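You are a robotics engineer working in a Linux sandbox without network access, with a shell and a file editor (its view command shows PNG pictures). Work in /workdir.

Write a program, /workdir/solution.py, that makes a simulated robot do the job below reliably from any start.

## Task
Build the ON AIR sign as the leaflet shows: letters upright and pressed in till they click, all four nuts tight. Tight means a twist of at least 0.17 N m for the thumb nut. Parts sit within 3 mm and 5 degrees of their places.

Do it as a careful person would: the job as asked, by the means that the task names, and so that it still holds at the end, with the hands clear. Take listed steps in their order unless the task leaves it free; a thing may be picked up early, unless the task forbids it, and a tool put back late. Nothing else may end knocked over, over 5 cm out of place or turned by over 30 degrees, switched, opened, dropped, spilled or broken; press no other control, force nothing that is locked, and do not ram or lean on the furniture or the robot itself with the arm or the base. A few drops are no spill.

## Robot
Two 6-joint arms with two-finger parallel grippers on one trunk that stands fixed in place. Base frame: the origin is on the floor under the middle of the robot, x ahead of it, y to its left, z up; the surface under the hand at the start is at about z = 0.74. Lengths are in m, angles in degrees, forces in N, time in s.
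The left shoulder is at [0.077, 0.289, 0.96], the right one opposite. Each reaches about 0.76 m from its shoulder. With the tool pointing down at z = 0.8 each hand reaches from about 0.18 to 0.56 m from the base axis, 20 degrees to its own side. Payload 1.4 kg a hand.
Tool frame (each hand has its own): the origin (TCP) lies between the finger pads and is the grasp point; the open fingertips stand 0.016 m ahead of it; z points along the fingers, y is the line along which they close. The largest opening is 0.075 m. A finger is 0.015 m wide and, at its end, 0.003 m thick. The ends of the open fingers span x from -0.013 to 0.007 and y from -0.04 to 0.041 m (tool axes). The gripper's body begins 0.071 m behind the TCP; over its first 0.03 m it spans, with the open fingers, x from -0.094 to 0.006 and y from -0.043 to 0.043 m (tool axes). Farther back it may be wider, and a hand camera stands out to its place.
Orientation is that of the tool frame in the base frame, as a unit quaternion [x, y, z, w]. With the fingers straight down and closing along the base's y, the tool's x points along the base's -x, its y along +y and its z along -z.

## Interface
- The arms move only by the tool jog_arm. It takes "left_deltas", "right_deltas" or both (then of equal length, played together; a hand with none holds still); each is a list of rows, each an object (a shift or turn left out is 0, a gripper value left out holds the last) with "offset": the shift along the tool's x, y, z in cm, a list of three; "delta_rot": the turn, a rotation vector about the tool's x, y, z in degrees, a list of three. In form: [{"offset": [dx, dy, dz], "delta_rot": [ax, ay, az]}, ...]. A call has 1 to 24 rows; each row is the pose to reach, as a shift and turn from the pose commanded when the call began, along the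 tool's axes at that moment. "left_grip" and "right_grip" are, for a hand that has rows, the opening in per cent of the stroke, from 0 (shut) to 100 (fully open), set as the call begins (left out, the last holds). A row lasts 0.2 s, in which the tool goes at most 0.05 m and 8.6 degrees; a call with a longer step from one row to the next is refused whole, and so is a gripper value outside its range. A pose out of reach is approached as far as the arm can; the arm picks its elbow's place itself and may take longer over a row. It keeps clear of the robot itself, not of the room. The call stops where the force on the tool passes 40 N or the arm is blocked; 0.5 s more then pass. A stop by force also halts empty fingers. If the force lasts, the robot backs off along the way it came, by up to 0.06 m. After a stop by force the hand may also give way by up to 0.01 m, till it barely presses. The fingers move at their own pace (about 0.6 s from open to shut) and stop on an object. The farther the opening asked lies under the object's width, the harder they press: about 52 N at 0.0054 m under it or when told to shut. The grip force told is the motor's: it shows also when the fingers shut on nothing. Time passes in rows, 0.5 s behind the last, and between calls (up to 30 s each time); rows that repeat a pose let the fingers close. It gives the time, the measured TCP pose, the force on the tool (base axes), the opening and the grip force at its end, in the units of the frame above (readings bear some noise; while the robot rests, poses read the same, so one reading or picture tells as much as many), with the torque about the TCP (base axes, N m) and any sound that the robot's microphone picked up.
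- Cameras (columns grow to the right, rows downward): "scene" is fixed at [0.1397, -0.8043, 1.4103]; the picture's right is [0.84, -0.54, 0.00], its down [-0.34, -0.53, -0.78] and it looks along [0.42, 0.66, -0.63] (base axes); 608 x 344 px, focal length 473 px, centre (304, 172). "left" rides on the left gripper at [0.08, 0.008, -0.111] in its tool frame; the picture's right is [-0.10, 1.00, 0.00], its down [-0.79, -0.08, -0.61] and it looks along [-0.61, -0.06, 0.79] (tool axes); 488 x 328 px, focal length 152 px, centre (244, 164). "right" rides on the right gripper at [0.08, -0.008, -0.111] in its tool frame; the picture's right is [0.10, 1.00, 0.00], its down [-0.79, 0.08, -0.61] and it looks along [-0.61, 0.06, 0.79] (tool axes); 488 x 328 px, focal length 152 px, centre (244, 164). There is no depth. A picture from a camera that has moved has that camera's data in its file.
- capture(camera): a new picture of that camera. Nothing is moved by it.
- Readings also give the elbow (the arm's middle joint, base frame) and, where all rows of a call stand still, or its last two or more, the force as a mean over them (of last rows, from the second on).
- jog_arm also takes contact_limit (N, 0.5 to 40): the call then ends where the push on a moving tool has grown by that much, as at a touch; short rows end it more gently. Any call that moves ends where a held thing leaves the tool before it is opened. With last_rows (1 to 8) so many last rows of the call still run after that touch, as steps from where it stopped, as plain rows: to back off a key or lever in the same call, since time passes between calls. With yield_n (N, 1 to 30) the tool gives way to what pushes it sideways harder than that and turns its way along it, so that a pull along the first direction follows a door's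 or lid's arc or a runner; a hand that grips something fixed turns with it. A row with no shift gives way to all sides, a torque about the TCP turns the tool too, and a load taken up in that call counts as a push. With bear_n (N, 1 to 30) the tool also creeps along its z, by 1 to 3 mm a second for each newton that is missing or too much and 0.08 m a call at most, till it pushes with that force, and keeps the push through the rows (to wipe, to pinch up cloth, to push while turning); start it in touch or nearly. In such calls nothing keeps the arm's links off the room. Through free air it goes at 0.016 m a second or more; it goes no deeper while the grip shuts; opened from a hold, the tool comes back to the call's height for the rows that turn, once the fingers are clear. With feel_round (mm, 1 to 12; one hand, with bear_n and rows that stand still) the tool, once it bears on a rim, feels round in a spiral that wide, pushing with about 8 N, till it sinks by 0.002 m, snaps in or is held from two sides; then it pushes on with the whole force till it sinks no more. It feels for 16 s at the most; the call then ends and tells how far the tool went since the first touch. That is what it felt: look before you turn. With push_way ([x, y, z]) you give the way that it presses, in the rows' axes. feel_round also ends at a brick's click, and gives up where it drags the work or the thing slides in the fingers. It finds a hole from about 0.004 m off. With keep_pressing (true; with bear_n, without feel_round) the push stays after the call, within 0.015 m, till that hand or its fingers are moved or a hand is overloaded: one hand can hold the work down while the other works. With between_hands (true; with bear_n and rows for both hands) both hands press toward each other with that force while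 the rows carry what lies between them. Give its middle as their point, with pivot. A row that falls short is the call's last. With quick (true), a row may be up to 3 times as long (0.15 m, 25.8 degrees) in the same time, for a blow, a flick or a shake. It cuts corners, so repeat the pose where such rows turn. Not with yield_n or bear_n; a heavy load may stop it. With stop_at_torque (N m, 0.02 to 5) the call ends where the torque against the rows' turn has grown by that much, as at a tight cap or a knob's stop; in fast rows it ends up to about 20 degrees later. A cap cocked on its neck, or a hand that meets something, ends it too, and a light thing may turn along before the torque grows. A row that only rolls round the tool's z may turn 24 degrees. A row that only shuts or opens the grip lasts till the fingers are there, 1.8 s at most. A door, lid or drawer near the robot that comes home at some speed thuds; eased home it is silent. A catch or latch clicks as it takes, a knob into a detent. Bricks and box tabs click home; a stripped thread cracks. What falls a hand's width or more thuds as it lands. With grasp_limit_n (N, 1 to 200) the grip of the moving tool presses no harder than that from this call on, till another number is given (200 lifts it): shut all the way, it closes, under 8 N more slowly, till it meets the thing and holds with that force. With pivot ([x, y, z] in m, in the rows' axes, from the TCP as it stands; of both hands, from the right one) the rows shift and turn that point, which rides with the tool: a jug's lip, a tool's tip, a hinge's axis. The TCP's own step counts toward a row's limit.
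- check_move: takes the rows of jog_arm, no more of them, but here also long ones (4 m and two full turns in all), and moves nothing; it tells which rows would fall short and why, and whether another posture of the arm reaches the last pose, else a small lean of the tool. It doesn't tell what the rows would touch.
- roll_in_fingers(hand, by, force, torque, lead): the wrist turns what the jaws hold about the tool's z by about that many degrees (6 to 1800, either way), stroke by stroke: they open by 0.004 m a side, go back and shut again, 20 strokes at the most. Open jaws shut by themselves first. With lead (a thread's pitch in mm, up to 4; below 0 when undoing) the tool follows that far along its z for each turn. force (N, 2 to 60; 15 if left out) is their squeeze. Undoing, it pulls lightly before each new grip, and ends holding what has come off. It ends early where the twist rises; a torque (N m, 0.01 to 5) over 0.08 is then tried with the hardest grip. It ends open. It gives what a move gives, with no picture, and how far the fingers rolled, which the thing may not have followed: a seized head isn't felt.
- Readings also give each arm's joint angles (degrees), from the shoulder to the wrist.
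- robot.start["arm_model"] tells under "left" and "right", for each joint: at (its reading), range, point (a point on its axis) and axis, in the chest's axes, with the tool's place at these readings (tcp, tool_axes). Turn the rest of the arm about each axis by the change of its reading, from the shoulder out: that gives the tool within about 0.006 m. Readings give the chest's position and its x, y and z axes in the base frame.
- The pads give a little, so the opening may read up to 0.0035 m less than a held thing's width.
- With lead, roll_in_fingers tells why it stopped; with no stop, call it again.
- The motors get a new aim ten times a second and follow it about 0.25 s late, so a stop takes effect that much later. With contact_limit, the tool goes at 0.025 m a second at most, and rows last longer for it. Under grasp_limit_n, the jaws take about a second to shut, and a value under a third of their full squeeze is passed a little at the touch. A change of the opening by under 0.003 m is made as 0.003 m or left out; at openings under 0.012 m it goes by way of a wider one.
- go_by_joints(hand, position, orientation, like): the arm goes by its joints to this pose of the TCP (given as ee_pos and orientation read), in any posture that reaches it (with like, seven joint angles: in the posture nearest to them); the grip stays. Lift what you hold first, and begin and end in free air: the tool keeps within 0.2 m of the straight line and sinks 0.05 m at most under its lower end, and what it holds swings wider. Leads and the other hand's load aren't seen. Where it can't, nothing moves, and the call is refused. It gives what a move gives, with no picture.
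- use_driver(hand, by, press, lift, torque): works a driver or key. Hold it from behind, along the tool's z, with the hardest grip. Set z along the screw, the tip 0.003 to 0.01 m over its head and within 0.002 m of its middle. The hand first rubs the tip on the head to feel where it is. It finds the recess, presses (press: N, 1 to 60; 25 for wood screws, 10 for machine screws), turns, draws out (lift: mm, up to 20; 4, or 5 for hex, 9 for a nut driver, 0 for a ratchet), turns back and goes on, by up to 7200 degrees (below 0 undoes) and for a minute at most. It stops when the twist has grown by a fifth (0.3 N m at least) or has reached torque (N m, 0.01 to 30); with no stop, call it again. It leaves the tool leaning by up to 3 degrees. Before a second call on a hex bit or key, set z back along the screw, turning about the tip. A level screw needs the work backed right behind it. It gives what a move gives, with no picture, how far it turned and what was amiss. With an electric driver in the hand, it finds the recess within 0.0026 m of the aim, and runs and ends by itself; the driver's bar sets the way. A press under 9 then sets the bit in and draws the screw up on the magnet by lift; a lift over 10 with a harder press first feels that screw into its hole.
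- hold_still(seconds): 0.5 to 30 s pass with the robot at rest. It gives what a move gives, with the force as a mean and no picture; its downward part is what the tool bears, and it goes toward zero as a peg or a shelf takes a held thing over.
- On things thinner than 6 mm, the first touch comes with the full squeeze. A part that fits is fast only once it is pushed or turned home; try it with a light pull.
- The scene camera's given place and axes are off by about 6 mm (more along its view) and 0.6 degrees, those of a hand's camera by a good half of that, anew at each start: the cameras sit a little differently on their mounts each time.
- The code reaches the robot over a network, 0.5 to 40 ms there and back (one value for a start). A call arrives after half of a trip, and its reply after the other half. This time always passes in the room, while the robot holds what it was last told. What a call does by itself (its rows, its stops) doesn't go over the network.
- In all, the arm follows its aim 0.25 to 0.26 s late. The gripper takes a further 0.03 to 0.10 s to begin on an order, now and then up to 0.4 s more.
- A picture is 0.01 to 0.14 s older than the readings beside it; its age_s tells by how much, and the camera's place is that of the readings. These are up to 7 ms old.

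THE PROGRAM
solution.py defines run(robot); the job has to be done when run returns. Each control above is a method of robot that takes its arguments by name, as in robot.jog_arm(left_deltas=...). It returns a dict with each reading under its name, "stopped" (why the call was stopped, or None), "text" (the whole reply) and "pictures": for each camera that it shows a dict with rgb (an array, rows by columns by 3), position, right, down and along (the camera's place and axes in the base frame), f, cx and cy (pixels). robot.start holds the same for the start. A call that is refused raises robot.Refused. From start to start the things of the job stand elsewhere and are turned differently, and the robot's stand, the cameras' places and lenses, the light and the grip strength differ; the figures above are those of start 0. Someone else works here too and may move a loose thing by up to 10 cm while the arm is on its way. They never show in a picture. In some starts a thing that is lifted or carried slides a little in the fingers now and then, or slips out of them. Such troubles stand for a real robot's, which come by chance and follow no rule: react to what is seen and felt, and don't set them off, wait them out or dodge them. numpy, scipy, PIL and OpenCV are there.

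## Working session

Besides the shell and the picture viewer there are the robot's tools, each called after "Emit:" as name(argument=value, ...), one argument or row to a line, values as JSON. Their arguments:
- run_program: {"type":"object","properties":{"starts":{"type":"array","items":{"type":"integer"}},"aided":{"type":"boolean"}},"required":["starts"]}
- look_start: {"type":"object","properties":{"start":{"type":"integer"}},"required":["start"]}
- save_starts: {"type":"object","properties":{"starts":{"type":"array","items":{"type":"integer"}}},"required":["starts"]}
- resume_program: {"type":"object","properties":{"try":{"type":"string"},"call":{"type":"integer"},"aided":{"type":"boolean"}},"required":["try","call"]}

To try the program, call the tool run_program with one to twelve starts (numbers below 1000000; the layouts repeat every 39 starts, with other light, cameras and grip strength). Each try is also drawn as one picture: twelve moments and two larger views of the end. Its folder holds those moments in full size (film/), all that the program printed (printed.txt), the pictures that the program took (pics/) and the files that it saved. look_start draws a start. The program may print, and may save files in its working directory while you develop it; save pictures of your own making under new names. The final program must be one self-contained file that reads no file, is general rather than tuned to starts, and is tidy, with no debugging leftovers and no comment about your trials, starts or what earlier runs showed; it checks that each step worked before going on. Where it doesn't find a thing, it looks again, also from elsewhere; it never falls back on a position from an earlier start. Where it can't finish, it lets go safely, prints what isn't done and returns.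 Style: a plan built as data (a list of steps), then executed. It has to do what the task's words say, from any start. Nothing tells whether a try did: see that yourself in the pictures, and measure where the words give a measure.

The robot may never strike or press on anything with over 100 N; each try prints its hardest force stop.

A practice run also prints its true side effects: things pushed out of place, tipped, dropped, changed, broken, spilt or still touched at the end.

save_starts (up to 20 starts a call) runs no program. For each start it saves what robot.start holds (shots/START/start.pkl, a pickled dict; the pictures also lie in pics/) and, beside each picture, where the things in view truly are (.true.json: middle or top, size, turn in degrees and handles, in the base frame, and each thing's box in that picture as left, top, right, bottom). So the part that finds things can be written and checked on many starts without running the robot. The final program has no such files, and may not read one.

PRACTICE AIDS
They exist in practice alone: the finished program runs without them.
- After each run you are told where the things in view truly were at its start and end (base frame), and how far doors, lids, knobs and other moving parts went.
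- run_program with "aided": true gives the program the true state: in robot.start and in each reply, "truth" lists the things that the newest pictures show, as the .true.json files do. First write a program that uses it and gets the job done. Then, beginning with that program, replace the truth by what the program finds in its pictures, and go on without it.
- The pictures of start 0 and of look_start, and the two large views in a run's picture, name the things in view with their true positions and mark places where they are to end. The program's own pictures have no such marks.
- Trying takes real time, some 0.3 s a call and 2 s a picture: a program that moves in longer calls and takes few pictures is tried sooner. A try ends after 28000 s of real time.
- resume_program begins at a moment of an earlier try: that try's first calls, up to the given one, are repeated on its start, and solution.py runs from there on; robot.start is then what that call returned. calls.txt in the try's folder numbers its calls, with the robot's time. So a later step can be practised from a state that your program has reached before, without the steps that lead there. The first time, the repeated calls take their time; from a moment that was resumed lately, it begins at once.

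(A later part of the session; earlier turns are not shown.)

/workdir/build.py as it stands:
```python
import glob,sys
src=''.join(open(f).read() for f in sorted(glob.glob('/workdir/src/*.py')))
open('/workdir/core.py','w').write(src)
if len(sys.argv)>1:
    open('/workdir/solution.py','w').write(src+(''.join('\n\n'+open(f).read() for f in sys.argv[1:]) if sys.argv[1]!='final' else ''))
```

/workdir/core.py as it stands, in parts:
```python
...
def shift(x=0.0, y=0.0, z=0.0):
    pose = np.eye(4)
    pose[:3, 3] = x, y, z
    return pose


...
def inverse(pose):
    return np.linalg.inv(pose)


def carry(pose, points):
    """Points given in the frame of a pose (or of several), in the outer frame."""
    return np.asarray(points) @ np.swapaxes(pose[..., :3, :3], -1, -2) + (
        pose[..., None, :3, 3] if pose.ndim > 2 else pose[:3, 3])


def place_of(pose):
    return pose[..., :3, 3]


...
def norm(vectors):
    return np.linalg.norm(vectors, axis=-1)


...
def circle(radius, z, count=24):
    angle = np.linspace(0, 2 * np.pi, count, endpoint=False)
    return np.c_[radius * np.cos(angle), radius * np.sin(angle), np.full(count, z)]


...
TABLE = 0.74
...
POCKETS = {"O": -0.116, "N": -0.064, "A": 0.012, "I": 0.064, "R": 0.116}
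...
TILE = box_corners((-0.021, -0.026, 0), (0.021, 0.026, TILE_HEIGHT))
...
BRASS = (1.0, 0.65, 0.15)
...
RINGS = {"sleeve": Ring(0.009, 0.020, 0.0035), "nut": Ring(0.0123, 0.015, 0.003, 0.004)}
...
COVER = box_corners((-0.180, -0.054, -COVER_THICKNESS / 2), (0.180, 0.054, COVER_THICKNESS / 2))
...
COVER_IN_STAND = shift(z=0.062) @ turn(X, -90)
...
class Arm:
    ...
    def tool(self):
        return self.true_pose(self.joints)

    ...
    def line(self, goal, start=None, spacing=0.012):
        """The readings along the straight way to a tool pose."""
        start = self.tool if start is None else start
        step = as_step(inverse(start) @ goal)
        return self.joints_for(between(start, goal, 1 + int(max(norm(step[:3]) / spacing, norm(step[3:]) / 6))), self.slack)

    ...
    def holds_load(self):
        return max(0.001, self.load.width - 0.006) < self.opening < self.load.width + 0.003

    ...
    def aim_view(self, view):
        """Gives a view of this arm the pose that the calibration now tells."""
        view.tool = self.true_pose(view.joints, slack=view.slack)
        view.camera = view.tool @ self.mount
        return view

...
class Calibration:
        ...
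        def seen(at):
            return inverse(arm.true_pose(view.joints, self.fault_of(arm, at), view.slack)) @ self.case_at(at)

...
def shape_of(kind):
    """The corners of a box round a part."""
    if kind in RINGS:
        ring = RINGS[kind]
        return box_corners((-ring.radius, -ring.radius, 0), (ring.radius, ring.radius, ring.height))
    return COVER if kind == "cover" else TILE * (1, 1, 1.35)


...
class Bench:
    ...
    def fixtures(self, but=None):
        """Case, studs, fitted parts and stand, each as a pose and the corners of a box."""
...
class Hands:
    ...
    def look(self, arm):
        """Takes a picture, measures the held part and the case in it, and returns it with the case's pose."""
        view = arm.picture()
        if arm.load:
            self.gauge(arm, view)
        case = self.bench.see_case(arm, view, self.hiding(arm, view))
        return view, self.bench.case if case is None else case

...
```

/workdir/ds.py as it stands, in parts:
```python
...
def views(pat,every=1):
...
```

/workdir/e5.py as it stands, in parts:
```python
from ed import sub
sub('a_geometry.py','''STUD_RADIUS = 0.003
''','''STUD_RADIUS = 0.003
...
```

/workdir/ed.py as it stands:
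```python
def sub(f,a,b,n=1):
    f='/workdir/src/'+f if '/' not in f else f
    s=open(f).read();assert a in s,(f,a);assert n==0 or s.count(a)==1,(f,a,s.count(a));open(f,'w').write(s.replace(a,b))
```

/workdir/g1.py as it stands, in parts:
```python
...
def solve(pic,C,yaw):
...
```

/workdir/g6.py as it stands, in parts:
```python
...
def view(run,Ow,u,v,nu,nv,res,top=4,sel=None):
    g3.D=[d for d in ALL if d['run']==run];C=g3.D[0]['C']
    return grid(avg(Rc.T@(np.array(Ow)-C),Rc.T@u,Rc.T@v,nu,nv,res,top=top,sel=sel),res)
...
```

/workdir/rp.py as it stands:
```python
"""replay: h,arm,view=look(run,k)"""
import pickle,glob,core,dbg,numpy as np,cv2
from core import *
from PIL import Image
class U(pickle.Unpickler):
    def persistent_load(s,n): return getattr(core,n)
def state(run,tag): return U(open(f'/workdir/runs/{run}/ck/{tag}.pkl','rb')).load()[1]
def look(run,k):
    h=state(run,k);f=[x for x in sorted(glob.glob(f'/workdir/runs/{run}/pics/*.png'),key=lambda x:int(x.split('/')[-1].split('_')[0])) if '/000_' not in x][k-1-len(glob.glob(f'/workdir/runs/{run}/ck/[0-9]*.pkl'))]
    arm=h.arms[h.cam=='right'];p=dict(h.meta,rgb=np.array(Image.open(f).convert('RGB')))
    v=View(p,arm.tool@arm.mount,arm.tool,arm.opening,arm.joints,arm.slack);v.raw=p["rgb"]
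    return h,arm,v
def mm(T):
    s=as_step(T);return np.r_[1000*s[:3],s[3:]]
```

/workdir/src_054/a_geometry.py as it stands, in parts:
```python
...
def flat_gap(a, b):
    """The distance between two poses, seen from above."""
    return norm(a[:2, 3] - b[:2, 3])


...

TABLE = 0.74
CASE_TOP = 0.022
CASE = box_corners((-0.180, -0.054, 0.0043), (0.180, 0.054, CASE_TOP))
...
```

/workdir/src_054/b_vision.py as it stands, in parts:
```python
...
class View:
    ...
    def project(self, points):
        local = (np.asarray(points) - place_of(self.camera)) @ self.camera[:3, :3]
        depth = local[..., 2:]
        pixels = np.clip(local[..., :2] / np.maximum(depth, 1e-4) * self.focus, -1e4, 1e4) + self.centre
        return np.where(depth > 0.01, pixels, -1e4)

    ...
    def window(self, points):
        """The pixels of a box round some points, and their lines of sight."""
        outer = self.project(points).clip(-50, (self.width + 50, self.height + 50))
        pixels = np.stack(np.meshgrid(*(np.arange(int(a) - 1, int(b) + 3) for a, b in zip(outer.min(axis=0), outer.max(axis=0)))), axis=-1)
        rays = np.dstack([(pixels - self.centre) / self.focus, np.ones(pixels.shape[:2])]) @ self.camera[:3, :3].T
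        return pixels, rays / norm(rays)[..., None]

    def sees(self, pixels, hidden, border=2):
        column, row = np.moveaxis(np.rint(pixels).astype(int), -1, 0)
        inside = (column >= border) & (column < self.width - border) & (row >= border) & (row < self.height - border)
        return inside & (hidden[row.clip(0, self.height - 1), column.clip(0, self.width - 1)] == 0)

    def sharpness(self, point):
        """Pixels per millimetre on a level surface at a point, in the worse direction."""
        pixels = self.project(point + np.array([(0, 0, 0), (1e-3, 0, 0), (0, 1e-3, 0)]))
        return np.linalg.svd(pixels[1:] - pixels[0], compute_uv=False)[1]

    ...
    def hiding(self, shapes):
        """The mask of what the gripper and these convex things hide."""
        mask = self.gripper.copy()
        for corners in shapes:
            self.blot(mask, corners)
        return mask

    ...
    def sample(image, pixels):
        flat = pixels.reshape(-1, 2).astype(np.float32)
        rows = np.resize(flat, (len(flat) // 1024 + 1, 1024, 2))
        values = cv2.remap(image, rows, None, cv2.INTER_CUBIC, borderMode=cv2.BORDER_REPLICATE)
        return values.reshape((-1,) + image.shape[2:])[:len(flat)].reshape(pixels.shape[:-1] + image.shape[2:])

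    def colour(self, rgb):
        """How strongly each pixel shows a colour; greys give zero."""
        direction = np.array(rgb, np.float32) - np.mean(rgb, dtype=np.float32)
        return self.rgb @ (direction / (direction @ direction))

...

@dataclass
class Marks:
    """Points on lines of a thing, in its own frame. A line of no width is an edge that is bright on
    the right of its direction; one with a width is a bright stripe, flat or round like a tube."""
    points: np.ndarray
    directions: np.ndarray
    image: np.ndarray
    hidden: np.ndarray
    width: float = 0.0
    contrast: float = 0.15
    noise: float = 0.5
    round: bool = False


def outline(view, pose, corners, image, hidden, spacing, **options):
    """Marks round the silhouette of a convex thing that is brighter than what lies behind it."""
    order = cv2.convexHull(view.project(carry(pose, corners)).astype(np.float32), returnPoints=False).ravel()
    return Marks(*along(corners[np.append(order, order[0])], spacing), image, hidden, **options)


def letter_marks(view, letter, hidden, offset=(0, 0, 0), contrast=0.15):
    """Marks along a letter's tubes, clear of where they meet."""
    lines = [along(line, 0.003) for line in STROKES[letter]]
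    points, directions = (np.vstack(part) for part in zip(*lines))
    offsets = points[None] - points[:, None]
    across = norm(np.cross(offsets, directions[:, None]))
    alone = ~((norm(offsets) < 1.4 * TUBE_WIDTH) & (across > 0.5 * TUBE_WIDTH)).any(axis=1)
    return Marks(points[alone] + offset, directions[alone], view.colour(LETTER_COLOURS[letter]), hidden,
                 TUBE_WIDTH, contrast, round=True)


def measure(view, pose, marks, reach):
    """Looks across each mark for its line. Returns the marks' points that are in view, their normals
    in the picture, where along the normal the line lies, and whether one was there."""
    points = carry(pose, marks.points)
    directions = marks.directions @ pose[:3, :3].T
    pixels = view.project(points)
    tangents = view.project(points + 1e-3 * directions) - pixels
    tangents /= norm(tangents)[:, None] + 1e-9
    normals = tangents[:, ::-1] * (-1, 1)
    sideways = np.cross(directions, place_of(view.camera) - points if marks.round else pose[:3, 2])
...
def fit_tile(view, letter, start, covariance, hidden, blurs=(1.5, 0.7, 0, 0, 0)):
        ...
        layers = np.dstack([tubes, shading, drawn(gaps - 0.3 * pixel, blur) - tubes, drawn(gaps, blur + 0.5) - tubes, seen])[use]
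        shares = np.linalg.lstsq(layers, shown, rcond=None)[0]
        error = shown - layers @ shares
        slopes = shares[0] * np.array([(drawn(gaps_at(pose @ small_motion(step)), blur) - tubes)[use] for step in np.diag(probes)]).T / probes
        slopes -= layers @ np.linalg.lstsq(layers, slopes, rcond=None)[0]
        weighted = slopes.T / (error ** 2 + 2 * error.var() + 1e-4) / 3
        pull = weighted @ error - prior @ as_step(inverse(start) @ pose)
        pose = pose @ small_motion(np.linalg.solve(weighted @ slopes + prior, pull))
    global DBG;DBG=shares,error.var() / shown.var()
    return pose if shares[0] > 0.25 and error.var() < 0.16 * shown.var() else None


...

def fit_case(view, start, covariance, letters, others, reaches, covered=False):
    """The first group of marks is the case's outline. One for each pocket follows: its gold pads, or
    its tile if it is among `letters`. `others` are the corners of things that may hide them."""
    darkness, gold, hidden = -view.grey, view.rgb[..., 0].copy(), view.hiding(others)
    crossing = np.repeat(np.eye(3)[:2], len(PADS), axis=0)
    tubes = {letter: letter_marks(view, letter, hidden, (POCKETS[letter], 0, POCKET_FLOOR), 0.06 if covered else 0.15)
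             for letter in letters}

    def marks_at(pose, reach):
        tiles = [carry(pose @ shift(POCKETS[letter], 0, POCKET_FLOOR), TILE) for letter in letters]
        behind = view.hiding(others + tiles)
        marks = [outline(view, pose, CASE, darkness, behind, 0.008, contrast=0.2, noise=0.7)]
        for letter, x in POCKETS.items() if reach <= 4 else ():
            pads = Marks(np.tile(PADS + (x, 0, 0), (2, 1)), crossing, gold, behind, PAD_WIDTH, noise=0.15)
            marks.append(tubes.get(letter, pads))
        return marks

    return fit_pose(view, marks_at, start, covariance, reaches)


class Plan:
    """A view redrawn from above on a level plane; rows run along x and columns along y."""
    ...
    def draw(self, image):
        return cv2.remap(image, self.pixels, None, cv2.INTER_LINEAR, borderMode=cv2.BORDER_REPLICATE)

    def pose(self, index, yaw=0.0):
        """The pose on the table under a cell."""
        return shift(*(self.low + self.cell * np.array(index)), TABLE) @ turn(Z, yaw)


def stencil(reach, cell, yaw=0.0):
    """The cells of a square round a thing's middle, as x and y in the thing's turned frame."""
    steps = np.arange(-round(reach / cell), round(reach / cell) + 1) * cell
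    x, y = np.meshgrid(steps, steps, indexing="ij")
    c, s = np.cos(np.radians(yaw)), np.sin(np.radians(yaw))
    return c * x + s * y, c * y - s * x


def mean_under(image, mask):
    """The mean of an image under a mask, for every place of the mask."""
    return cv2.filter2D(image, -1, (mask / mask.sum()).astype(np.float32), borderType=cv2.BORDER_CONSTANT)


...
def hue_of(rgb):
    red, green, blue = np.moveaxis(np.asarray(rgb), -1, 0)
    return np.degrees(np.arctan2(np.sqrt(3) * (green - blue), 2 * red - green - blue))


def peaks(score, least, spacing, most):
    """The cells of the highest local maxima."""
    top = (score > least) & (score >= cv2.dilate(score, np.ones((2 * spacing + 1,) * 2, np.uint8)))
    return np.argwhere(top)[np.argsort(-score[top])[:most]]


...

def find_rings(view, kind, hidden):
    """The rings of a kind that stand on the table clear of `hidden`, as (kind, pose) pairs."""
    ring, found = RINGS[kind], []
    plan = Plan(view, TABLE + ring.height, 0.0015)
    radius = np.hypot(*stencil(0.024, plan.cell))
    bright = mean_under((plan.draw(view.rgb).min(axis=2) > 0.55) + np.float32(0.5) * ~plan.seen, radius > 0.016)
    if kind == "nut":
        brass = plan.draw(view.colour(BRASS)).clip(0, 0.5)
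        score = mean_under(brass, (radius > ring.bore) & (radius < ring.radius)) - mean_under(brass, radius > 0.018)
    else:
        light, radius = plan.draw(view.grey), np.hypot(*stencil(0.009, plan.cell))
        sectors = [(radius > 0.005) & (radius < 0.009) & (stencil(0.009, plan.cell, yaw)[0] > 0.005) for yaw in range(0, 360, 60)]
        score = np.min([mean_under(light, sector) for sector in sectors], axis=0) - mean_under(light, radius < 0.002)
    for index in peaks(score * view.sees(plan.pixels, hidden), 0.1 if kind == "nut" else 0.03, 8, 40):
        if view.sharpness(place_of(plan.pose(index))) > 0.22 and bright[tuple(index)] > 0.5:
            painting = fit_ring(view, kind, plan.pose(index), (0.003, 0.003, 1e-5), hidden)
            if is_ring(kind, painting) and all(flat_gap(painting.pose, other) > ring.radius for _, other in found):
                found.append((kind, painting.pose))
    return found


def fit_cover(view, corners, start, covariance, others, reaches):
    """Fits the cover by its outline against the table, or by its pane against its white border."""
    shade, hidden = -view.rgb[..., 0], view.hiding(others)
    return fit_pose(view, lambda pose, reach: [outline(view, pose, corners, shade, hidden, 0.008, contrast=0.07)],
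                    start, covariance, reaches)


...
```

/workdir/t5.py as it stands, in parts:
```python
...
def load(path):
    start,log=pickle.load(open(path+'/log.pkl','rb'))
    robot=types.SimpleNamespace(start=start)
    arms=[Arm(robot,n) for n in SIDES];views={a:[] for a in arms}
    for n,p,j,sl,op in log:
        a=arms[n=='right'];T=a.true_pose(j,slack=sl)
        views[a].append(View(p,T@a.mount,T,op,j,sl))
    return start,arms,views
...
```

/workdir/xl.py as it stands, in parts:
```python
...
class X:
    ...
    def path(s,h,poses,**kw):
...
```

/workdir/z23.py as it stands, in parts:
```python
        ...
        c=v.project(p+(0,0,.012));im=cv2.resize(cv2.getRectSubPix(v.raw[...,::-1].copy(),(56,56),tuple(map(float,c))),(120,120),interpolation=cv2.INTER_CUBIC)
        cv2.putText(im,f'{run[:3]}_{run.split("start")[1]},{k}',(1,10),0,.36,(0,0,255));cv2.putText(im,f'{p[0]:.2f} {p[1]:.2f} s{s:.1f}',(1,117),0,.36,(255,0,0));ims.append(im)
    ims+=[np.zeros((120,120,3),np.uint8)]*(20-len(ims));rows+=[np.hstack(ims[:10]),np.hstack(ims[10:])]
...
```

View /workdir/v/a.png

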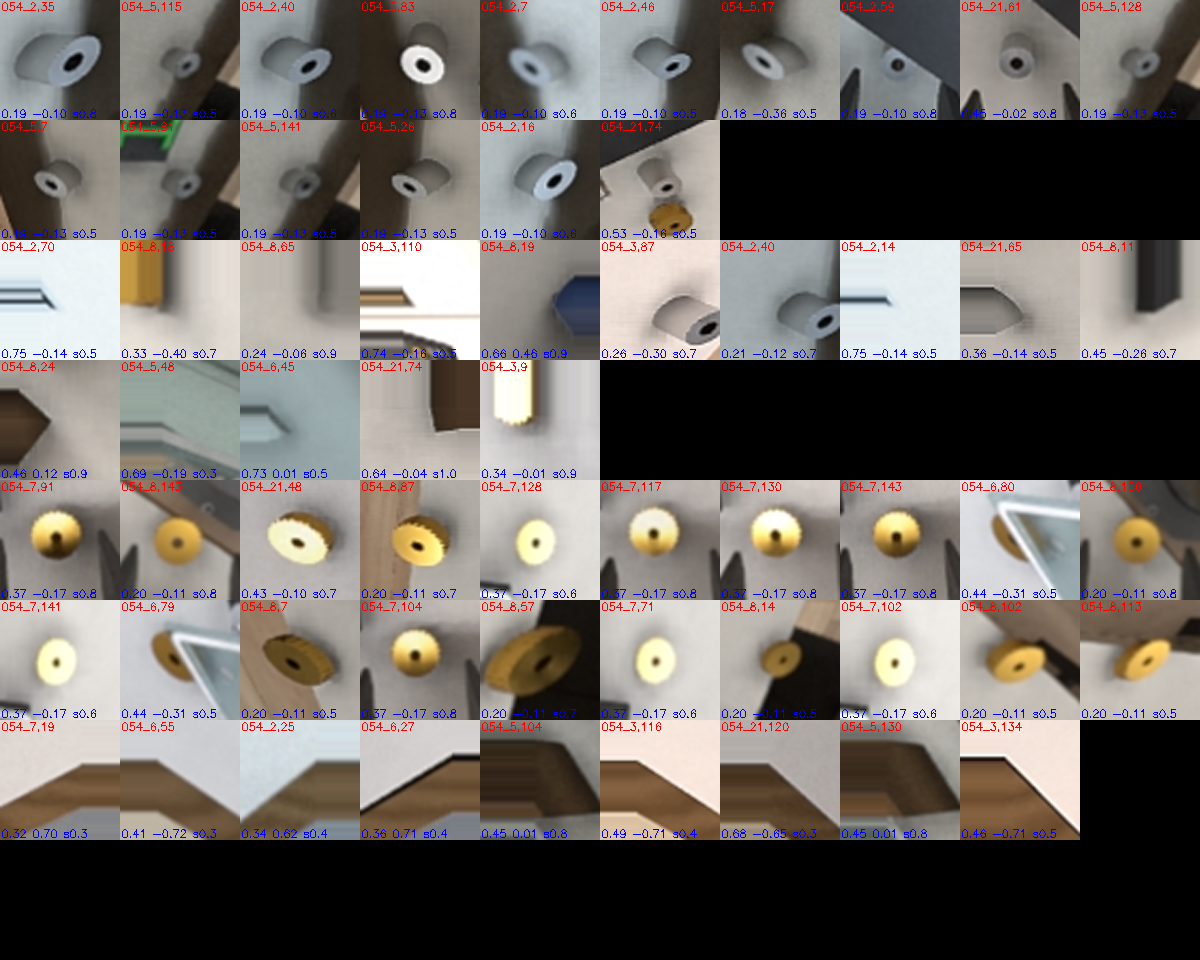

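```bash
cd /workdir && python3 - <<'E'
import re
s=open('src/b_vision.py').read()
a=s.index('@dataclass\nclass Painting');b=s.index('def fit_case(')
new='''@dataclass
class Painting:
    """A ring's fitted pose, the colours of its bore, top and wall and of the ground round it, and the
    share of the contrast that they leave unexplained."""
    pose: np.ndarray
    bore: np.ndarray
    top: np.ndarray
    wall: np.ndarray
    ground: np.ndarray
    unexplained: float


def fit_ring(view, kind, start, sigma, hidden, margin=0.005):
    """Shifts a ring until a few shaded colours best explain the pixels within `margin` of it. `sigma` is
    how far it may be off along its own axes. Returns None where it is hidden."""
    ring, offset = RINGS[kind], np.zeros(3)
    if not view.sees(view.project(carry(start, (0, 0, ring.height))), hidden):
        return None
    pixels, rays = view.window(carry(start, np.vstack([circle(ring.radius + 0.009, z, 8) for z in (0, ring.height)])))
    eye, rays = carry(inverse(start), place_of(view.camera)), rays @ start[:3, :3]
    visible, picture = view.sees(pixels, hidden), view.sample(view.rgb, pixels)

    def within(radius, distance):
        return special.ndtr((radius - distance) / (0.8 * np.hypot(*np.gradient(distance)) + 1e-9))

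    def layers_at(at):
        top, foot = ((eye - at)[:2] + rays[..., :2] * (z - (eye - at)[2]) / rays[..., 2:] for z in (ring.height, ring.waist))
        down = foot - top
        nearest = norm(top + down * np.clip(-(top * down).sum(-1) / ((down ** 2).sum(-1) + 1e-12), 0, 1)[..., None])
        bore, face, body = within(ring.bore, norm(top)), within(ring.radius, norm(top)), within(ring.radius, nearest)
        near = within(ring.radius + margin, nearest if margin > 0 else norm(top)) > 0.3
        return np.dstack([bore, face - bore, (body - face).clip(0), 1 - body]), near, (top + foot) / 2 / ring.radius

    def shaded(layers, spots, sectors):
        return np.hstack([layers, 0.5 * spots * layers[:, 1:2], sectors * layers[:, 3:]])

    def best_colours(layers, rgb):
        return np.linalg.solve(layers.T @ layers + 0.1 * np.eye(layers.shape[1]), layers.T @ rgb)

    for _ in range(6):
        layers, near, spots = layers_at(offset)
        use = near & visible
        if use.sum() < max(0.4 * near.sum(), 12):
            return None
        mean, spots = picture[use].mean(axis=0), spots[use]
        sectors = special.softmax(spots / norm(spots)[:, None] @ circle(12, 0, 10)[:, :2].T, axis=1) - 0.1
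        rgb, layers = picture[use] - mean, shaded(layers[use], spots, sectors)
        colours = best_colours(layers, rgb)
        error = (rgb - layers @ colours).ravel()
        slopes = np.array([((shaded(layers_at(offset + step)[0][use], spots, sectors) - layers) @ colours).ravel()
                           for step in 1e-4 * np.eye(3)]) / 1e-4
        weighted = slopes / (error ** 2 + 2 * error.var() + 1e-4) / 3
        prior = 1 / np.broadcast_to(sigma, 3) ** 2
        offset = offset + np.linalg.solve(weighted @ slopes.T + np.diag(prior), weighted @ error - prior * offset)
    contrast = rgb - sectors @ best_colours(sectors, rgb)
    return Painting(start @ shift(*offset), *(mean + colours[:4]), error.var() / contrast.var())


def is_ring(kind, painting):
    """Whether a painting shows a ring of this kind."""
    return painting is not None


'''
s=s[:a]+new+s[b:]
s=s.replace('''        if view.sharpness(place_of(plan.pose(index))) > 0.22 and bright[tuple(index)] > 0.5:
''','''        rim = view.project(carry(plan.pose(index), circle(ring.radius + 0.003, ring.height, 8)))
        if view.sharpness(place_of(plan.pose(index))) > 0.22 and bright[tuple(index)] > 0.25 and view.sees(rim, 0 * hidden).all():
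''').replace("plan.draw(view.rgb).min(axis=2) > 0.55) + np.float32(0.5)","plan.draw(view.rgb).min(axis=2) > 0.4) + np.float32(0.5)")
s=s.replace("plan = Plan(view, TABLE + ring.height, 0.0015)","plan = Plan(view, TABLE + ring.height, 0.0015, (0.155, -0.68), (0.86, 0.68))")
s=s.replace("    global DBG;DBG=shares,error.var() / shown.var()\n","")
open('src/b_vision.py','w').write(s)
E
cat > z24.py <<'E'
from ds import *
import sys,pickle
D=[];C=[]
def spy(kind,p):
    if p: C.append(p)
    return False
core.is_ring=spy
for run,k,h,arm,v,T in views(sys.argv[1]):
    if arm.load: continue
    b=h.bench;shapes=[carry(*t) for t in b.fixtures()]+[carry(p.pose,TILE) for p in b.loose if p.kind in POCKETS];hid=v.hiding(shapes)
    veil=v.hiding(shapes+[carry(b.stand@COVER_IN_STAND,COVER)]*b.cover_in_stand)
    for kind in RINGS:
        tr=[p for n,p,t in T if n==kind and abs(p[2]-TABLE)<.003]
        if not tr and kind=='sleeve' and h.step>9: continue
        C.clear();find_rings(v,kind,hid)
        for p in tr:
            if v.sees(v.project(carry(shift(*p),shape_of(kind))),veil,4).all() and not any(norm(place_of(c.pose)-p)<.014 for c in C): D.append((run,k,kind,'miss',p,v.sharpness(p),None))
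        for c in C:
            f=place_of(c.pose);d=min([norm(f-p) for p in tr]+[1]);e=[f-p for p in tr if norm(f-p)==d]
            if d<.03 and any(min(norm(place_of(o.pose)-p) for o in C)<d-1e-9 for p in tr if norm(f-p)==d): continue
            if d<.014 or d>.022: D.append((run,k,kind,'hit' if d<.014 else 'phantom',f,v.sharpness(f),dict(vars(c),e=e)))
pickle.dump(D,open(f'v/D{sys.argv[2]}.pkl','wb'))
E
python3 build.py; export OMP_NUM_THREADS=1; (time python3 z24.py "054_start[2356]" 0) 2>&1 | grep -v "^$\|user\|sys" & python3 z24.py "054_start[789] 054_start21" 1; wait; cat > z25.py <<'E'
from ds import *
import sys,pickle
np.set_printoptions(precision=2,suppress=True,linewidth=220)
D=sum([pickle.load(open(f'v/D{i}.pkl','rb')) for i in (0,1)],[])
F={'unexp':lambda c:c['unexplained'],'bore/top':lambda c:c['bore'].mean()/c['top'].mean(),'top':lambda c:c['top'].mean(),'top/ground':lambda c:c['top'].mean()/c['ground'].mean(),'sat':lambda c:np.ptp(c['top'])/c['top'].max(),'hue':lambda c:hue_of(c['top']),'wall/top':lambda c:c['wall'].mean()/c['top'].mean(),'ground':lambda c:c['ground'].mean(),'gsat':lambda c:np.ptp(c['ground'])/c['ground'].max()}
for kind in RINGS:
    print(kind,{w:sum(d[2]==kind and d[3]==w and d[5]>.25 for d in D) for w in('hit','miss','phantom')},[(d[0][4:],d[1],np.round(d[4][:2],2),round(float(d[5]),1)) for d in D if d[2]==kind and d[3]=='miss' and d[5]>.3][:8])
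    for n,f in F.items(): print(' ',n,*[w+str(np.percentile([f(d[6]) for d in D if d[2]==kind and d[3]==w],[0,1,3,50,97,99,100])) for w in('hit','phantom')])
E
python3 z25.py
```

```text
real	2m29.831s
sleeve {'hit': np.int64(402), 'miss': np.int64(3), 'phantom': np.int64(7025)} [('start3', 98, array([ 0.47, -0.38]), 0.5), ('start6', 18, array([ 0.39, -0.37]), 0.7), ('start8', 35, array([ 0.58, -0.25]), 0.5)]
  unexp hit[0.01 0.01 0.02 0.1  0.26 0.29 0.86] phantom[0.07 0.16 0.21 0.65 1.32 1.7  4.98]
  bore/top hit[ 0.05  0.07  0.1   0.32  0.61  0.67 15.74] phantom[-168.59    0.04    0.18    0.81    1.29    2.03  360.69]
  top hit[0.04 0.42 0.49 0.81 1.47 1.63 1.66] phantom[-0.4   0.13  0.25  0.79  1.35  1.54  2.91]
  top/ground hit[0.05 0.55 0.6  0.91 2.18 2.81 3.14] phantom[-0.6   0.19  0.4   0.96  1.58  1.95  3.53]
  sat hit[0.   0.01 0.01 0.06 0.15 0.2  0.76] phantom[-8.58  0.    0.    0.07  0.73  0.93 13.21]
  hue hit[-176.33 -162.76 -155.84  -61.29   44.04  166.17  178.88] phantom[-179.99 -179.14 -177.78   24.28  177.69  179.21  180.  ]
  wall/top hit[ 0.24  0.31  0.35  0.76  1.3   1.49 21.32] phantom[-254.48    0.38    0.5     0.99    2.27    4.07  612.24]
  ground hit[0.44 0.55 0.58 0.87 0.98 1.01 1.04] phantom[0.23 0.39 0.47 0.83 1.07 1.12 1.28]
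  gsat hit[0.   0.   0.   0.01 0.08 0.1  0.11] phantom[0.   0.   0.   0.05 0.25 0.29 0.43]
nut {'hit': np.int64(667), 'miss': np.int64(4), 'phantom': np.int64(680)} [('start5', 40, array([ 0.3 , -0.35]), 0.6), ('start5', 116, array([ 0.3 , -0.35]), 0.6), ('start5', 129, array([ 0.3 , -0.35]), 0.6), ('start21', 100, array([ 0.53, -0.22]), 0.4)]
  unexp hit[0.01 0.01 0.02 0.1  0.45 0.71 0.95] phantom[0.09 0.12 0.14 0.38 1.16 1.79 2.67]
  bore/top hit[0.02 0.09 0.13 0.64 1.6  1.93 2.5 ] phantom[0.07 0.34 0.67 1.   1.63 1.85 3.27]
  top hit[0.15 0.27 0.31 0.44 0.99 1.13 1.24] phantom[0.21 0.25 0.3  0.61 0.89 1.02 1.21]
  top/ground hit[0.23 0.33 0.38 0.55 1.31 1.39 1.57] phantom[0.27 0.34 0.47 0.94 1.47 1.73 2.63]
  sat hit[0.01 0.12 0.25 0.7  0.84 0.89 1.04] phantom[0.02 0.09 0.11 0.25 0.5  0.58 0.83]
  hue hit[17.06 33.48 34.17 39.09 52.26 61.4  70.45] phantom[-15.92  -4.55   0.74  28.78  39.25  49.08 175.13]
  wall/top hit[0.24 0.37 0.43 1.06 2.06 2.46 3.38] phantom[0.13 0.34 0.4  0.98 2.3  2.74 5.14]
  ground hit[0.42 0.57 0.63 0.83 0.93 0.96 1.02] phantom[0.17 0.24 0.27 0.63 0.97 1.03 1.1 ]
  gsat hit[0.   0.   0.   0.02 0.1  0.12 0.15] phantom[0.   0.   0.01 0.14 0.36 0.43 0.53]
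```

```bash
cd /workdir && cat > z26.py <<'E'
from ds import *
import sys,pickle
np.set_printoptions(precision=2,suppress=True,linewidth=220)
D=sum([pickle.load(open(f'v/D{i}.pkl','rb')) for i in (0,1)],[])
def ok(d):
    c=d[6];return is_ring(d[2],Painting(**{k:v for k,v in c.items() if k!='e'}))
rng=np.random.default_rng(0);rows=[]
for kind in RINGS:
  E=np.array([d[6]['e'][0] for d in D if d[2]==kind and d[3]=='hit' and ok(d) and d[5]>.6]);print('err',1000*np.median(norm(E[:,:2])))
  for w,S in(('miss',[d for d in D if d[2]==kind and d[5]>.3 and(d[3]=='miss' or d[3]=='hit' and not ok(d))]),('phantom',[d for d in D if d[2]==kind and d[3]=='phantom' and ok(d)])):
    print(kind,w,len(S));S=[S[i] for i in rng.permutation(len(S))[:20]];ims=[]
    for run,k,_,_,p,s,c in S:
        h,arm,v=look(run,k)
        if h.step==0: state(run,'s1').arms[h.arms.index(arm)].aim_view(v)
        px=v.project(p+(0,0,.012));im=cv2.resize(cv2.getRectSubPix(v.raw[...,::-1].copy(),(56,56),tuple(map(float,px))),(120,120),interpolation=cv2.INTER_CUBIC)
        cv2.putText(im,f'{run[:3]}_{run.split("start")[1]},{k}',(1,10),0,.36,(0,0,255));cv2.putText(im,f'{p[0]:.2f} {p[1]:.2f} s{s:.1f}',(1,117),0,.36,(255,0,0))
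        if c: cv2.putText(im,f"u{c['unexplained']:.2f} b{c['bore'].mean()/c['top'].mean():.1f} h{hue_of(c['top']):.0f}",(1,22),0,.36,(0,160,0));cv2.putText(im,f"t{c['top'].mean():.1f} w{c['wall'].mean():.1f} s{np.ptp(c['top'])/c['top'].max():.2f}",(1,105),0,.36,(0,160,0))
        ims.append(im)
    ims+=[np.zeros((120,120,3),np.uint8)]*(20-len(ims));rows+=[np.hstack(ims[:10]),np.hstack(ims[10:])][:1+(len(S)>10)]
cv2.imwrite('v/a.png',np.vstack(rows))
E
python3 - <<'E'
from ed import sub
sub('b_vision.py','''    return painting is not None
''','''    if painting is None or painting.ground.mean() < 0.4 or saturation_of(painting.ground) > 0.17:
        return False
    bore, top, wall = painting.bore, painting.top, painting.wall
    if kind == "nut":
        return painting.unexplained < 0.5 and 30 < hue_of(top) < 75 and saturation_of(top) > 0.2 + 2 * saturation_of(painting.ground)
    return painting.unexplained < 0.3 and bore.mean() < 0.7 * top.mean() and top.mean() > 0.4 and saturation_of(top) < 0.22 and (
        saturation_of(wall) < 0.3 and wall.mean() > 0.25)
''')
sub('b_vision.py','''def peaks(''','''def saturation_of(rgb):
    return np.ptp(rgb) / max(np.max(rgb), 0.05)


def peaks(''')
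E
python3 build.py; python3 z26.py
```

```text
err 2.1452971863471544
sleeve miss 9
sleeve phantom 99
err 2.610161448181843
nut miss 46
nut phantom 3
```

View /workdir/v/a.png

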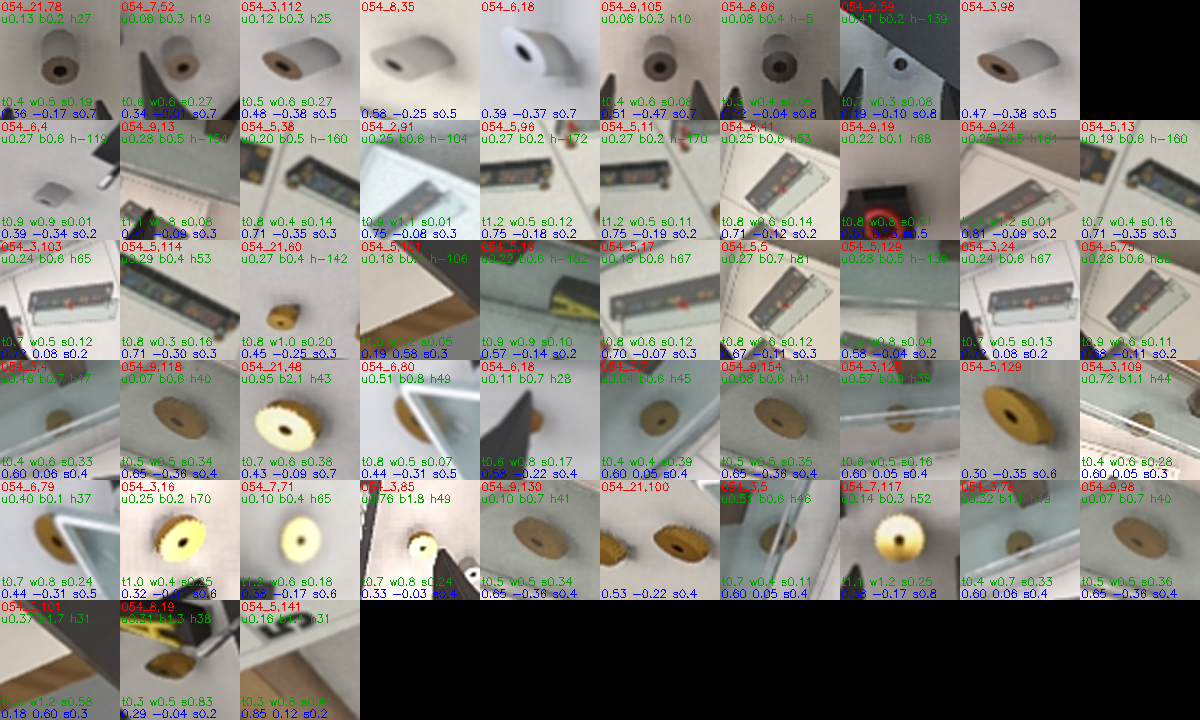

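```bash
cd /workdir && python3 - <<'E'
from ed import sub
sub('b_vision.py','''    """A ring's fitted pose, the colours of its bore, top and wall and of the ground round it, and the
    share of the contrast that they leave unexplained."""''','''    """A ring's fitted pose, the colours of its bore, top and wall and of the ground round it, how much
    that ground varies, and the share of the contrast that is left unexplained."""''')
sub('b_vision.py','''    unexplained: float
''','''    clutter: float
    unexplained: float
''')
sub('b_vision.py','*(mean + colours[:4]), error.var()','*(mean + colours[:4]), colours[6:].std(), error.var()')
s=open('src/b_vision.py').read()
a=s.index('    if kind == "nut":\n        brass');b=s.index('        rim = view')
s=s[:a]+'''    clear, light, near = view.sees(plan.pixels, hidden), plan.draw(view.grey), np.hypot(*stencil(0.009, plan.cell))
    sectors = [(near > 0.005) & (near < 0.009) & (stencil(0.009, plan.cell, yaw)[0] > 0.005) for yaw in range(0, 360, 60)]
    bored = np.min([mean_under(light, sector) for sector in sectors], axis=0) - mean_under(light, near < 0.002)
    if kind == "nut":
        brass = plan.draw(view.colour(BRASS)).clip(0, 0.5)
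        brassy = mean_under(brass, (radius > ring.bore) & (radius < ring.radius)) - mean_under(brass, radius > 0.018)
        spots = np.vstack([peaks(bored * clear * (brassy > 0.05), 0.05, 8, 10), peaks(brassy * clear, 0.1, 8, 20)])
    else:
        spots = peaks(bored * clear, 0.03, 8, 30)
    for index in spots:
'''+s[b:]
open('src/b_vision.py','w').write(s)
E
python3 build.py; export OMP_NUM_THREADS=1; python3 z24.py "054_start[2356]" 0 & python3 z24.py "054_start[789] 054_start21" 1; wait; cat > z27.py <<'E'
from ds import *
import sys,pickle
D=sum([pickle.load(open(f'v/D{i}.pkl','rb')) for i in (0,1)],[])
im=np.full((800,1200,3),255,np.uint8)
sat=saturation_of
for r,kind in enumerate(RINGS):
    pre=(lambda c:c['bore'].mean()<.72*c['top'].mean() and sat(c['top'])<.33 and c['top'].mean()>.25) if kind=='sleeve' else (lambda c:28<hue_of(c['top'])<80 and sat(c['top'])>.12)
    for j,(f,g) in enumerate([(lambda d:d[6]['unexplained']*1.6,lambda d:d[6]['clutter']*2.5),(lambda d:d[6]['unexplained']*1.6,lambda d:d[5]),((lambda d:d[6]['bore'].mean()/d[6]['top'].mean()) if kind=='sleeve' else (lambda d:sat(d[6]['top'])),(lambda d:d[6]['unexplained']+d[6]['clutter']) if kind=='sleeve' else (lambda d:2*sat(d[6]['ground'])))]):
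        cv2.rectangle(im,(400*j+5,400*r+5),(400*j+395,400*r+395),(0,0,0))
        for t in range(1,10): cv2.line(im,(400*j+5+39*t,400*r+390),(400*j+5+39*t,400*r+395),(0,0,0));cv2.line(im,(400*j+5,400*r+395-39*t),(400*j+10,400*r+395-39*t),(0,0,0))
        for w in('phantom','hit'):
          for d in D:
            if d[2]==kind and d[3]==w and pre(d[6]) and d[6]['unexplained']<.62: cv2.circle(im,(int(400*j+5+390*np.clip(f(d),0,1)),int(400*r+395-390*np.clip(g(d),0,1))),2,(0,0,255) if w=='phantom' else (255,0,0) if d[4][0]<.22 else (0,160,0),-1)
cv2.imwrite('v/a.png',im)
E
python3 z27.py
```

```text
(no output)
```

View /workdir/v/a.png

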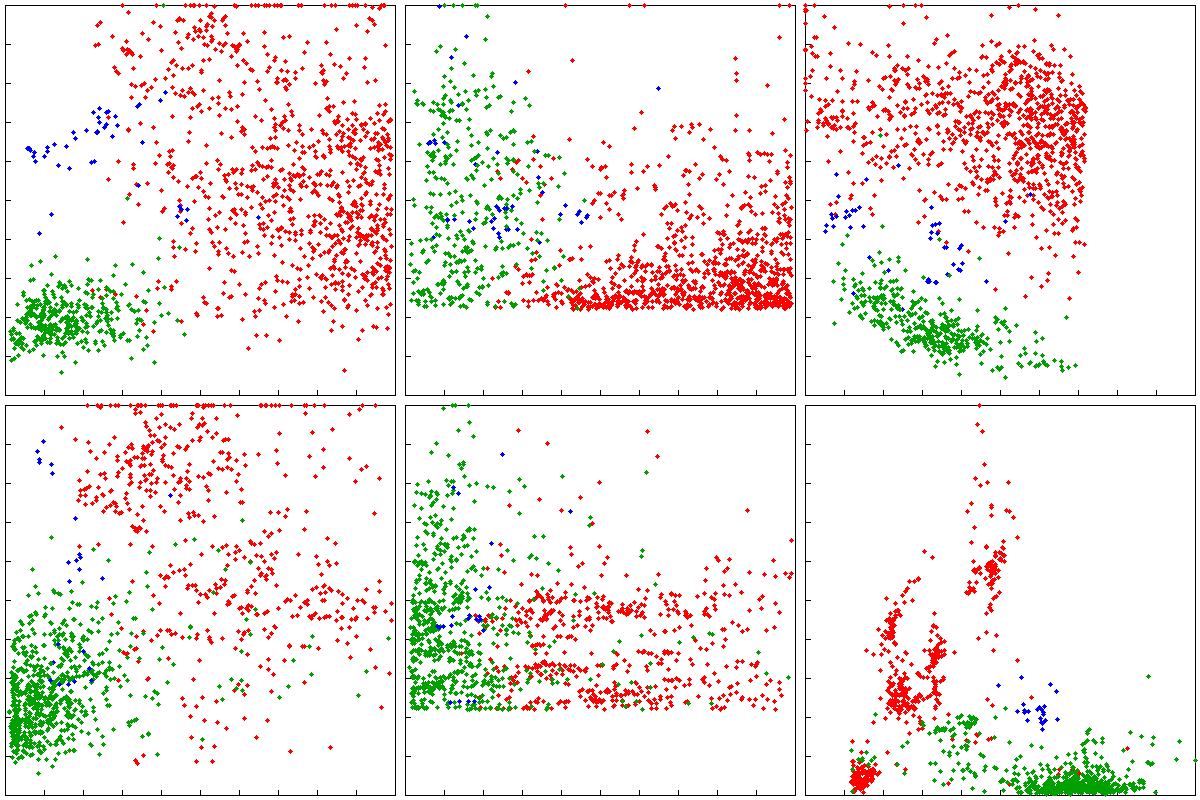

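```bash
cd /workdir && python3 - <<'E'
s=open('src/b_vision.py').read()
a=s.index('    if painting is None or painting.ground.mean()');b=s.index('def fit_case(')
s=s[:a]+'''    if painting is None or painting.ground.mean() < 0.4 or saturation_of(painting.ground) > 0.17:
        return False
    top, doubt = painting.top, painting.unexplained + painting.clutter
    if kind == "nut":
        vivid = np.ptp(top) > 0.16 and saturation_of(top) > 0.1 + 2 * saturation_of(painting.ground)
        return doubt < 0.55 and vivid and 32 < hue_of(top) < 80
    pale = top.mean() > 0.25 and saturation_of(top) < 0.33 and saturation_of(painting.wall) < 0.3
    return pale and painting.unexplained < 0.3 and doubt + 0.5 * max(painting.bore.mean() / top.mean(), 0.1) < 0.58


'''+s[b:]
open('src/b_vision.py','w').write(s)
E
python3 build.py; python3 z26.py
```

```text
err 2.1692553170001
sleeve miss 15
sleeve phantom 7
err 2.4234648101943996
nut miss 36
nut phantom 1
```

View /workdir/v/a.png

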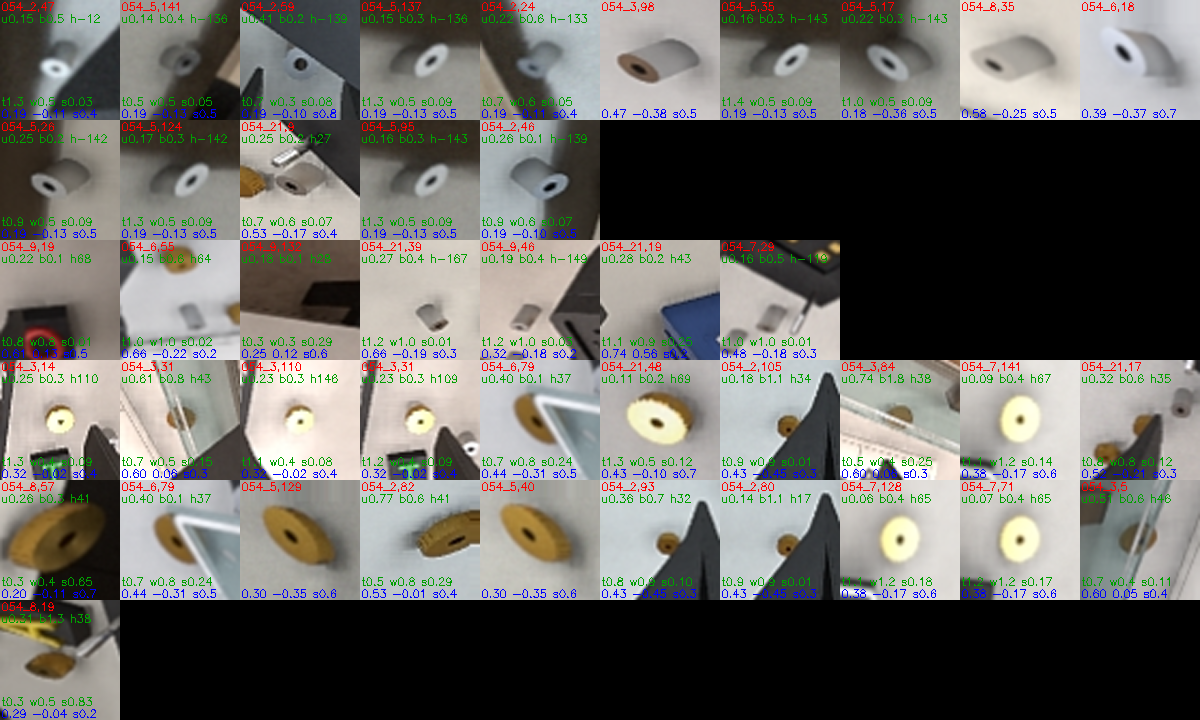

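```bash
cd /workdir && python3 - <<'E'
from ed import sub
s=open('src/b_vision.py').read()
a=s.index('def is_ring(');b=s.index('def fit_case(')
s=s[:a]+'''def is_ring(kind, painting, expected=False):
    """Whether a painting shows a ring of this kind. Less will do where one is expected, and the floor
    may show beside one that stands near the table's edge."""
    if painting is None or painting.ground.mean() < 0.3 or saturation_of(painting.ground) > 0.17 + 0.1 * expected:
        return False
    top, clutter = painting.top, painting.clutter * (painting.pose[0, 3] > TABLE_EDGE + 0.05)
    doubt = painting.unexplained + (-0.15 if expected else clutter)
    if kind == "nut":
        vivid = np.ptp(top) > 0.16 and saturation_of(top) > 0.1 + 2 * saturation_of(painting.ground) * (not expected)
        glaring = top.min() > 0.95 and top[:2].min() > top[2] + 0.08
        return doubt < 0.55 and (vivid and 32 < hue_of(top) < 80 or glaring)
    pale = top.mean() > 0.25 and saturation_of(top) < 0.33 + 0.1 * expected and saturation_of(painting.wall) < 0.3
    return pale and doubt - clutter < 0.27 and doubt + 0.5 * max(painting.bore.mean() / top.mean(), 0.1) < 0.55


'''+s[b:]
open('src/b_vision.py','w').write(s)
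sub('a_geometry.py','TABLE = 0.74\n','TABLE, TABLE_EDGE = 0.74, 0.175\n')
sub('b_vision.py','''def find_rings(view, kind, hidden):
    """The rings of a kind that stand on the table clear of `hidden`, as (kind, pose) pairs."""''','''def find_rings(view, kind, hidden, expected=()):
    """The rings of a kind that stand on the table clear of `hidden`, as (kind, pose) pairs. `expected` are
    the poses at which some were last seen."""''')
s=open('src/b_vision.py').read()
a=s.index('    for index in spots:');b=s.index('def fit_cover(')
s=s[:a]+'''    guesses = [(plan.pose(index), False) for index in spots if bright[tuple(index)] > 0.25] + [(pose, True) for pose in expected]
    for pose, known in guesses:
        rim = view.project(carry(pose, circle(ring.radius + 0.003, ring.height, 8)))
        fresh = all(flat_gap(pose, other) > 1.5 * ring.radius for _, other in found)
        if fresh and view.sharpness(place_of(pose)) > (0.4 if known else 0.22) and view.sees(rim, 0 * hidden).all():
            painting = fit_ring(view, kind, pose, (0.003, 0.003, 1e-5), hidden)
            if is_ring(kind, painting, known) and all(flat_gap(painting.pose, other) > 1.5 * ring.radius for _, other in found):
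                found.append((kind, painting.pose))
    return found


'''+s[b:]
s=s.replace("(0.155, -0.68), (0.86, 0.68))","(TABLE_EDGE - 0.02, -0.68), (0.86, 0.68))")
open('src/b_vision.py','w').write(s)
E
python3 build.py; python3 z26.py; cat > z28.py <<'E'
"""gauge of held rings versus truth: old and new"""
from ds import *
import sys,importlib.util
src=''.join(open(f).read() for f in sorted(glob.glob('src_054/*.py')));open('v/old.py','w').write(src);sys.path.insert(0,'v');import old
R={}
for run,k,h,arm,v,T in views('054_*'):
    L=arm.load
    if not L or L.kind not in RINGS or not arm.holds_load(): continue
    start=v.tool@L.felt;sig=np.where(np.abs(L.felt[1,:3])>.7,.0005,(.003,.003,.0003));o=[]
    for f,m in((old.fit_ring,-.001),(fit_ring,-.001),(fit_ring,.003)):
        p=f(v,L.kind,start,sig,v.gripper,m);o.append(1000*place_of(inverse(v.tool)@p.pose)[0] if p else np.nan)
    R.setdefault((run,h.step,L.kind,round(L.felt[0,3],5)),[]).append(o)
for kind in RINGS:
    S=[np.array(r) for key,r in R.items() if key[2]==kind and len(r)>2]
    print(kind,len(S),'sd within',np.nanmean([np.nanstd(r,0) for r in S],0),'first-rest',np.nanmean([r[0]-np.nanmean(r[1:],0) for r in S],0),np.nanstd([r[0]-np.nanmean(r[1:],0) for r in S],0),'mean',np.nanmean(np.vstack(S),0))
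E
python3 z28.py
```

```text
err 2.1692553170001
sleeve miss 12
sleeve phantom 7
err 2.4469154284627304
nut miss 29
nut phantom 1
sleeve 25 sd within [0.3  0.18 0.17] first-rest [0.14 0.11 0.09] [0.61 0.38 0.27] mean [-0.    0.23  0.72]
nut 17 sd within [0.13 0.16 0.16] first-rest [-0.08 -0.11  0.09] [0.28 0.41 0.4 ] mean [0.38 0.58 0.79]
numpy/lib/_nanfunctions_impl.py:2015: RuntimeWarning: Degrees of freedom <= 0 for slice.
  var = nanvar(a, axis=axis, dtype=dtype, out=out, ddof=ddof,
/workdir/z28.py:15: RuntimeWarning: Mean of empty slice
  print(kind,len(S),'sd within',np.nanmean([np.nanstd(r,0) for r in S],0),'first-rest',np.nanmean([r[0]-np.nanmean(r[1:],0) for r in S],0),np.nanstd([r[0]-np.nanmean(r[1:],0) for r in S],0),'mean',np.nanmean(np.vstack(S),0))
```

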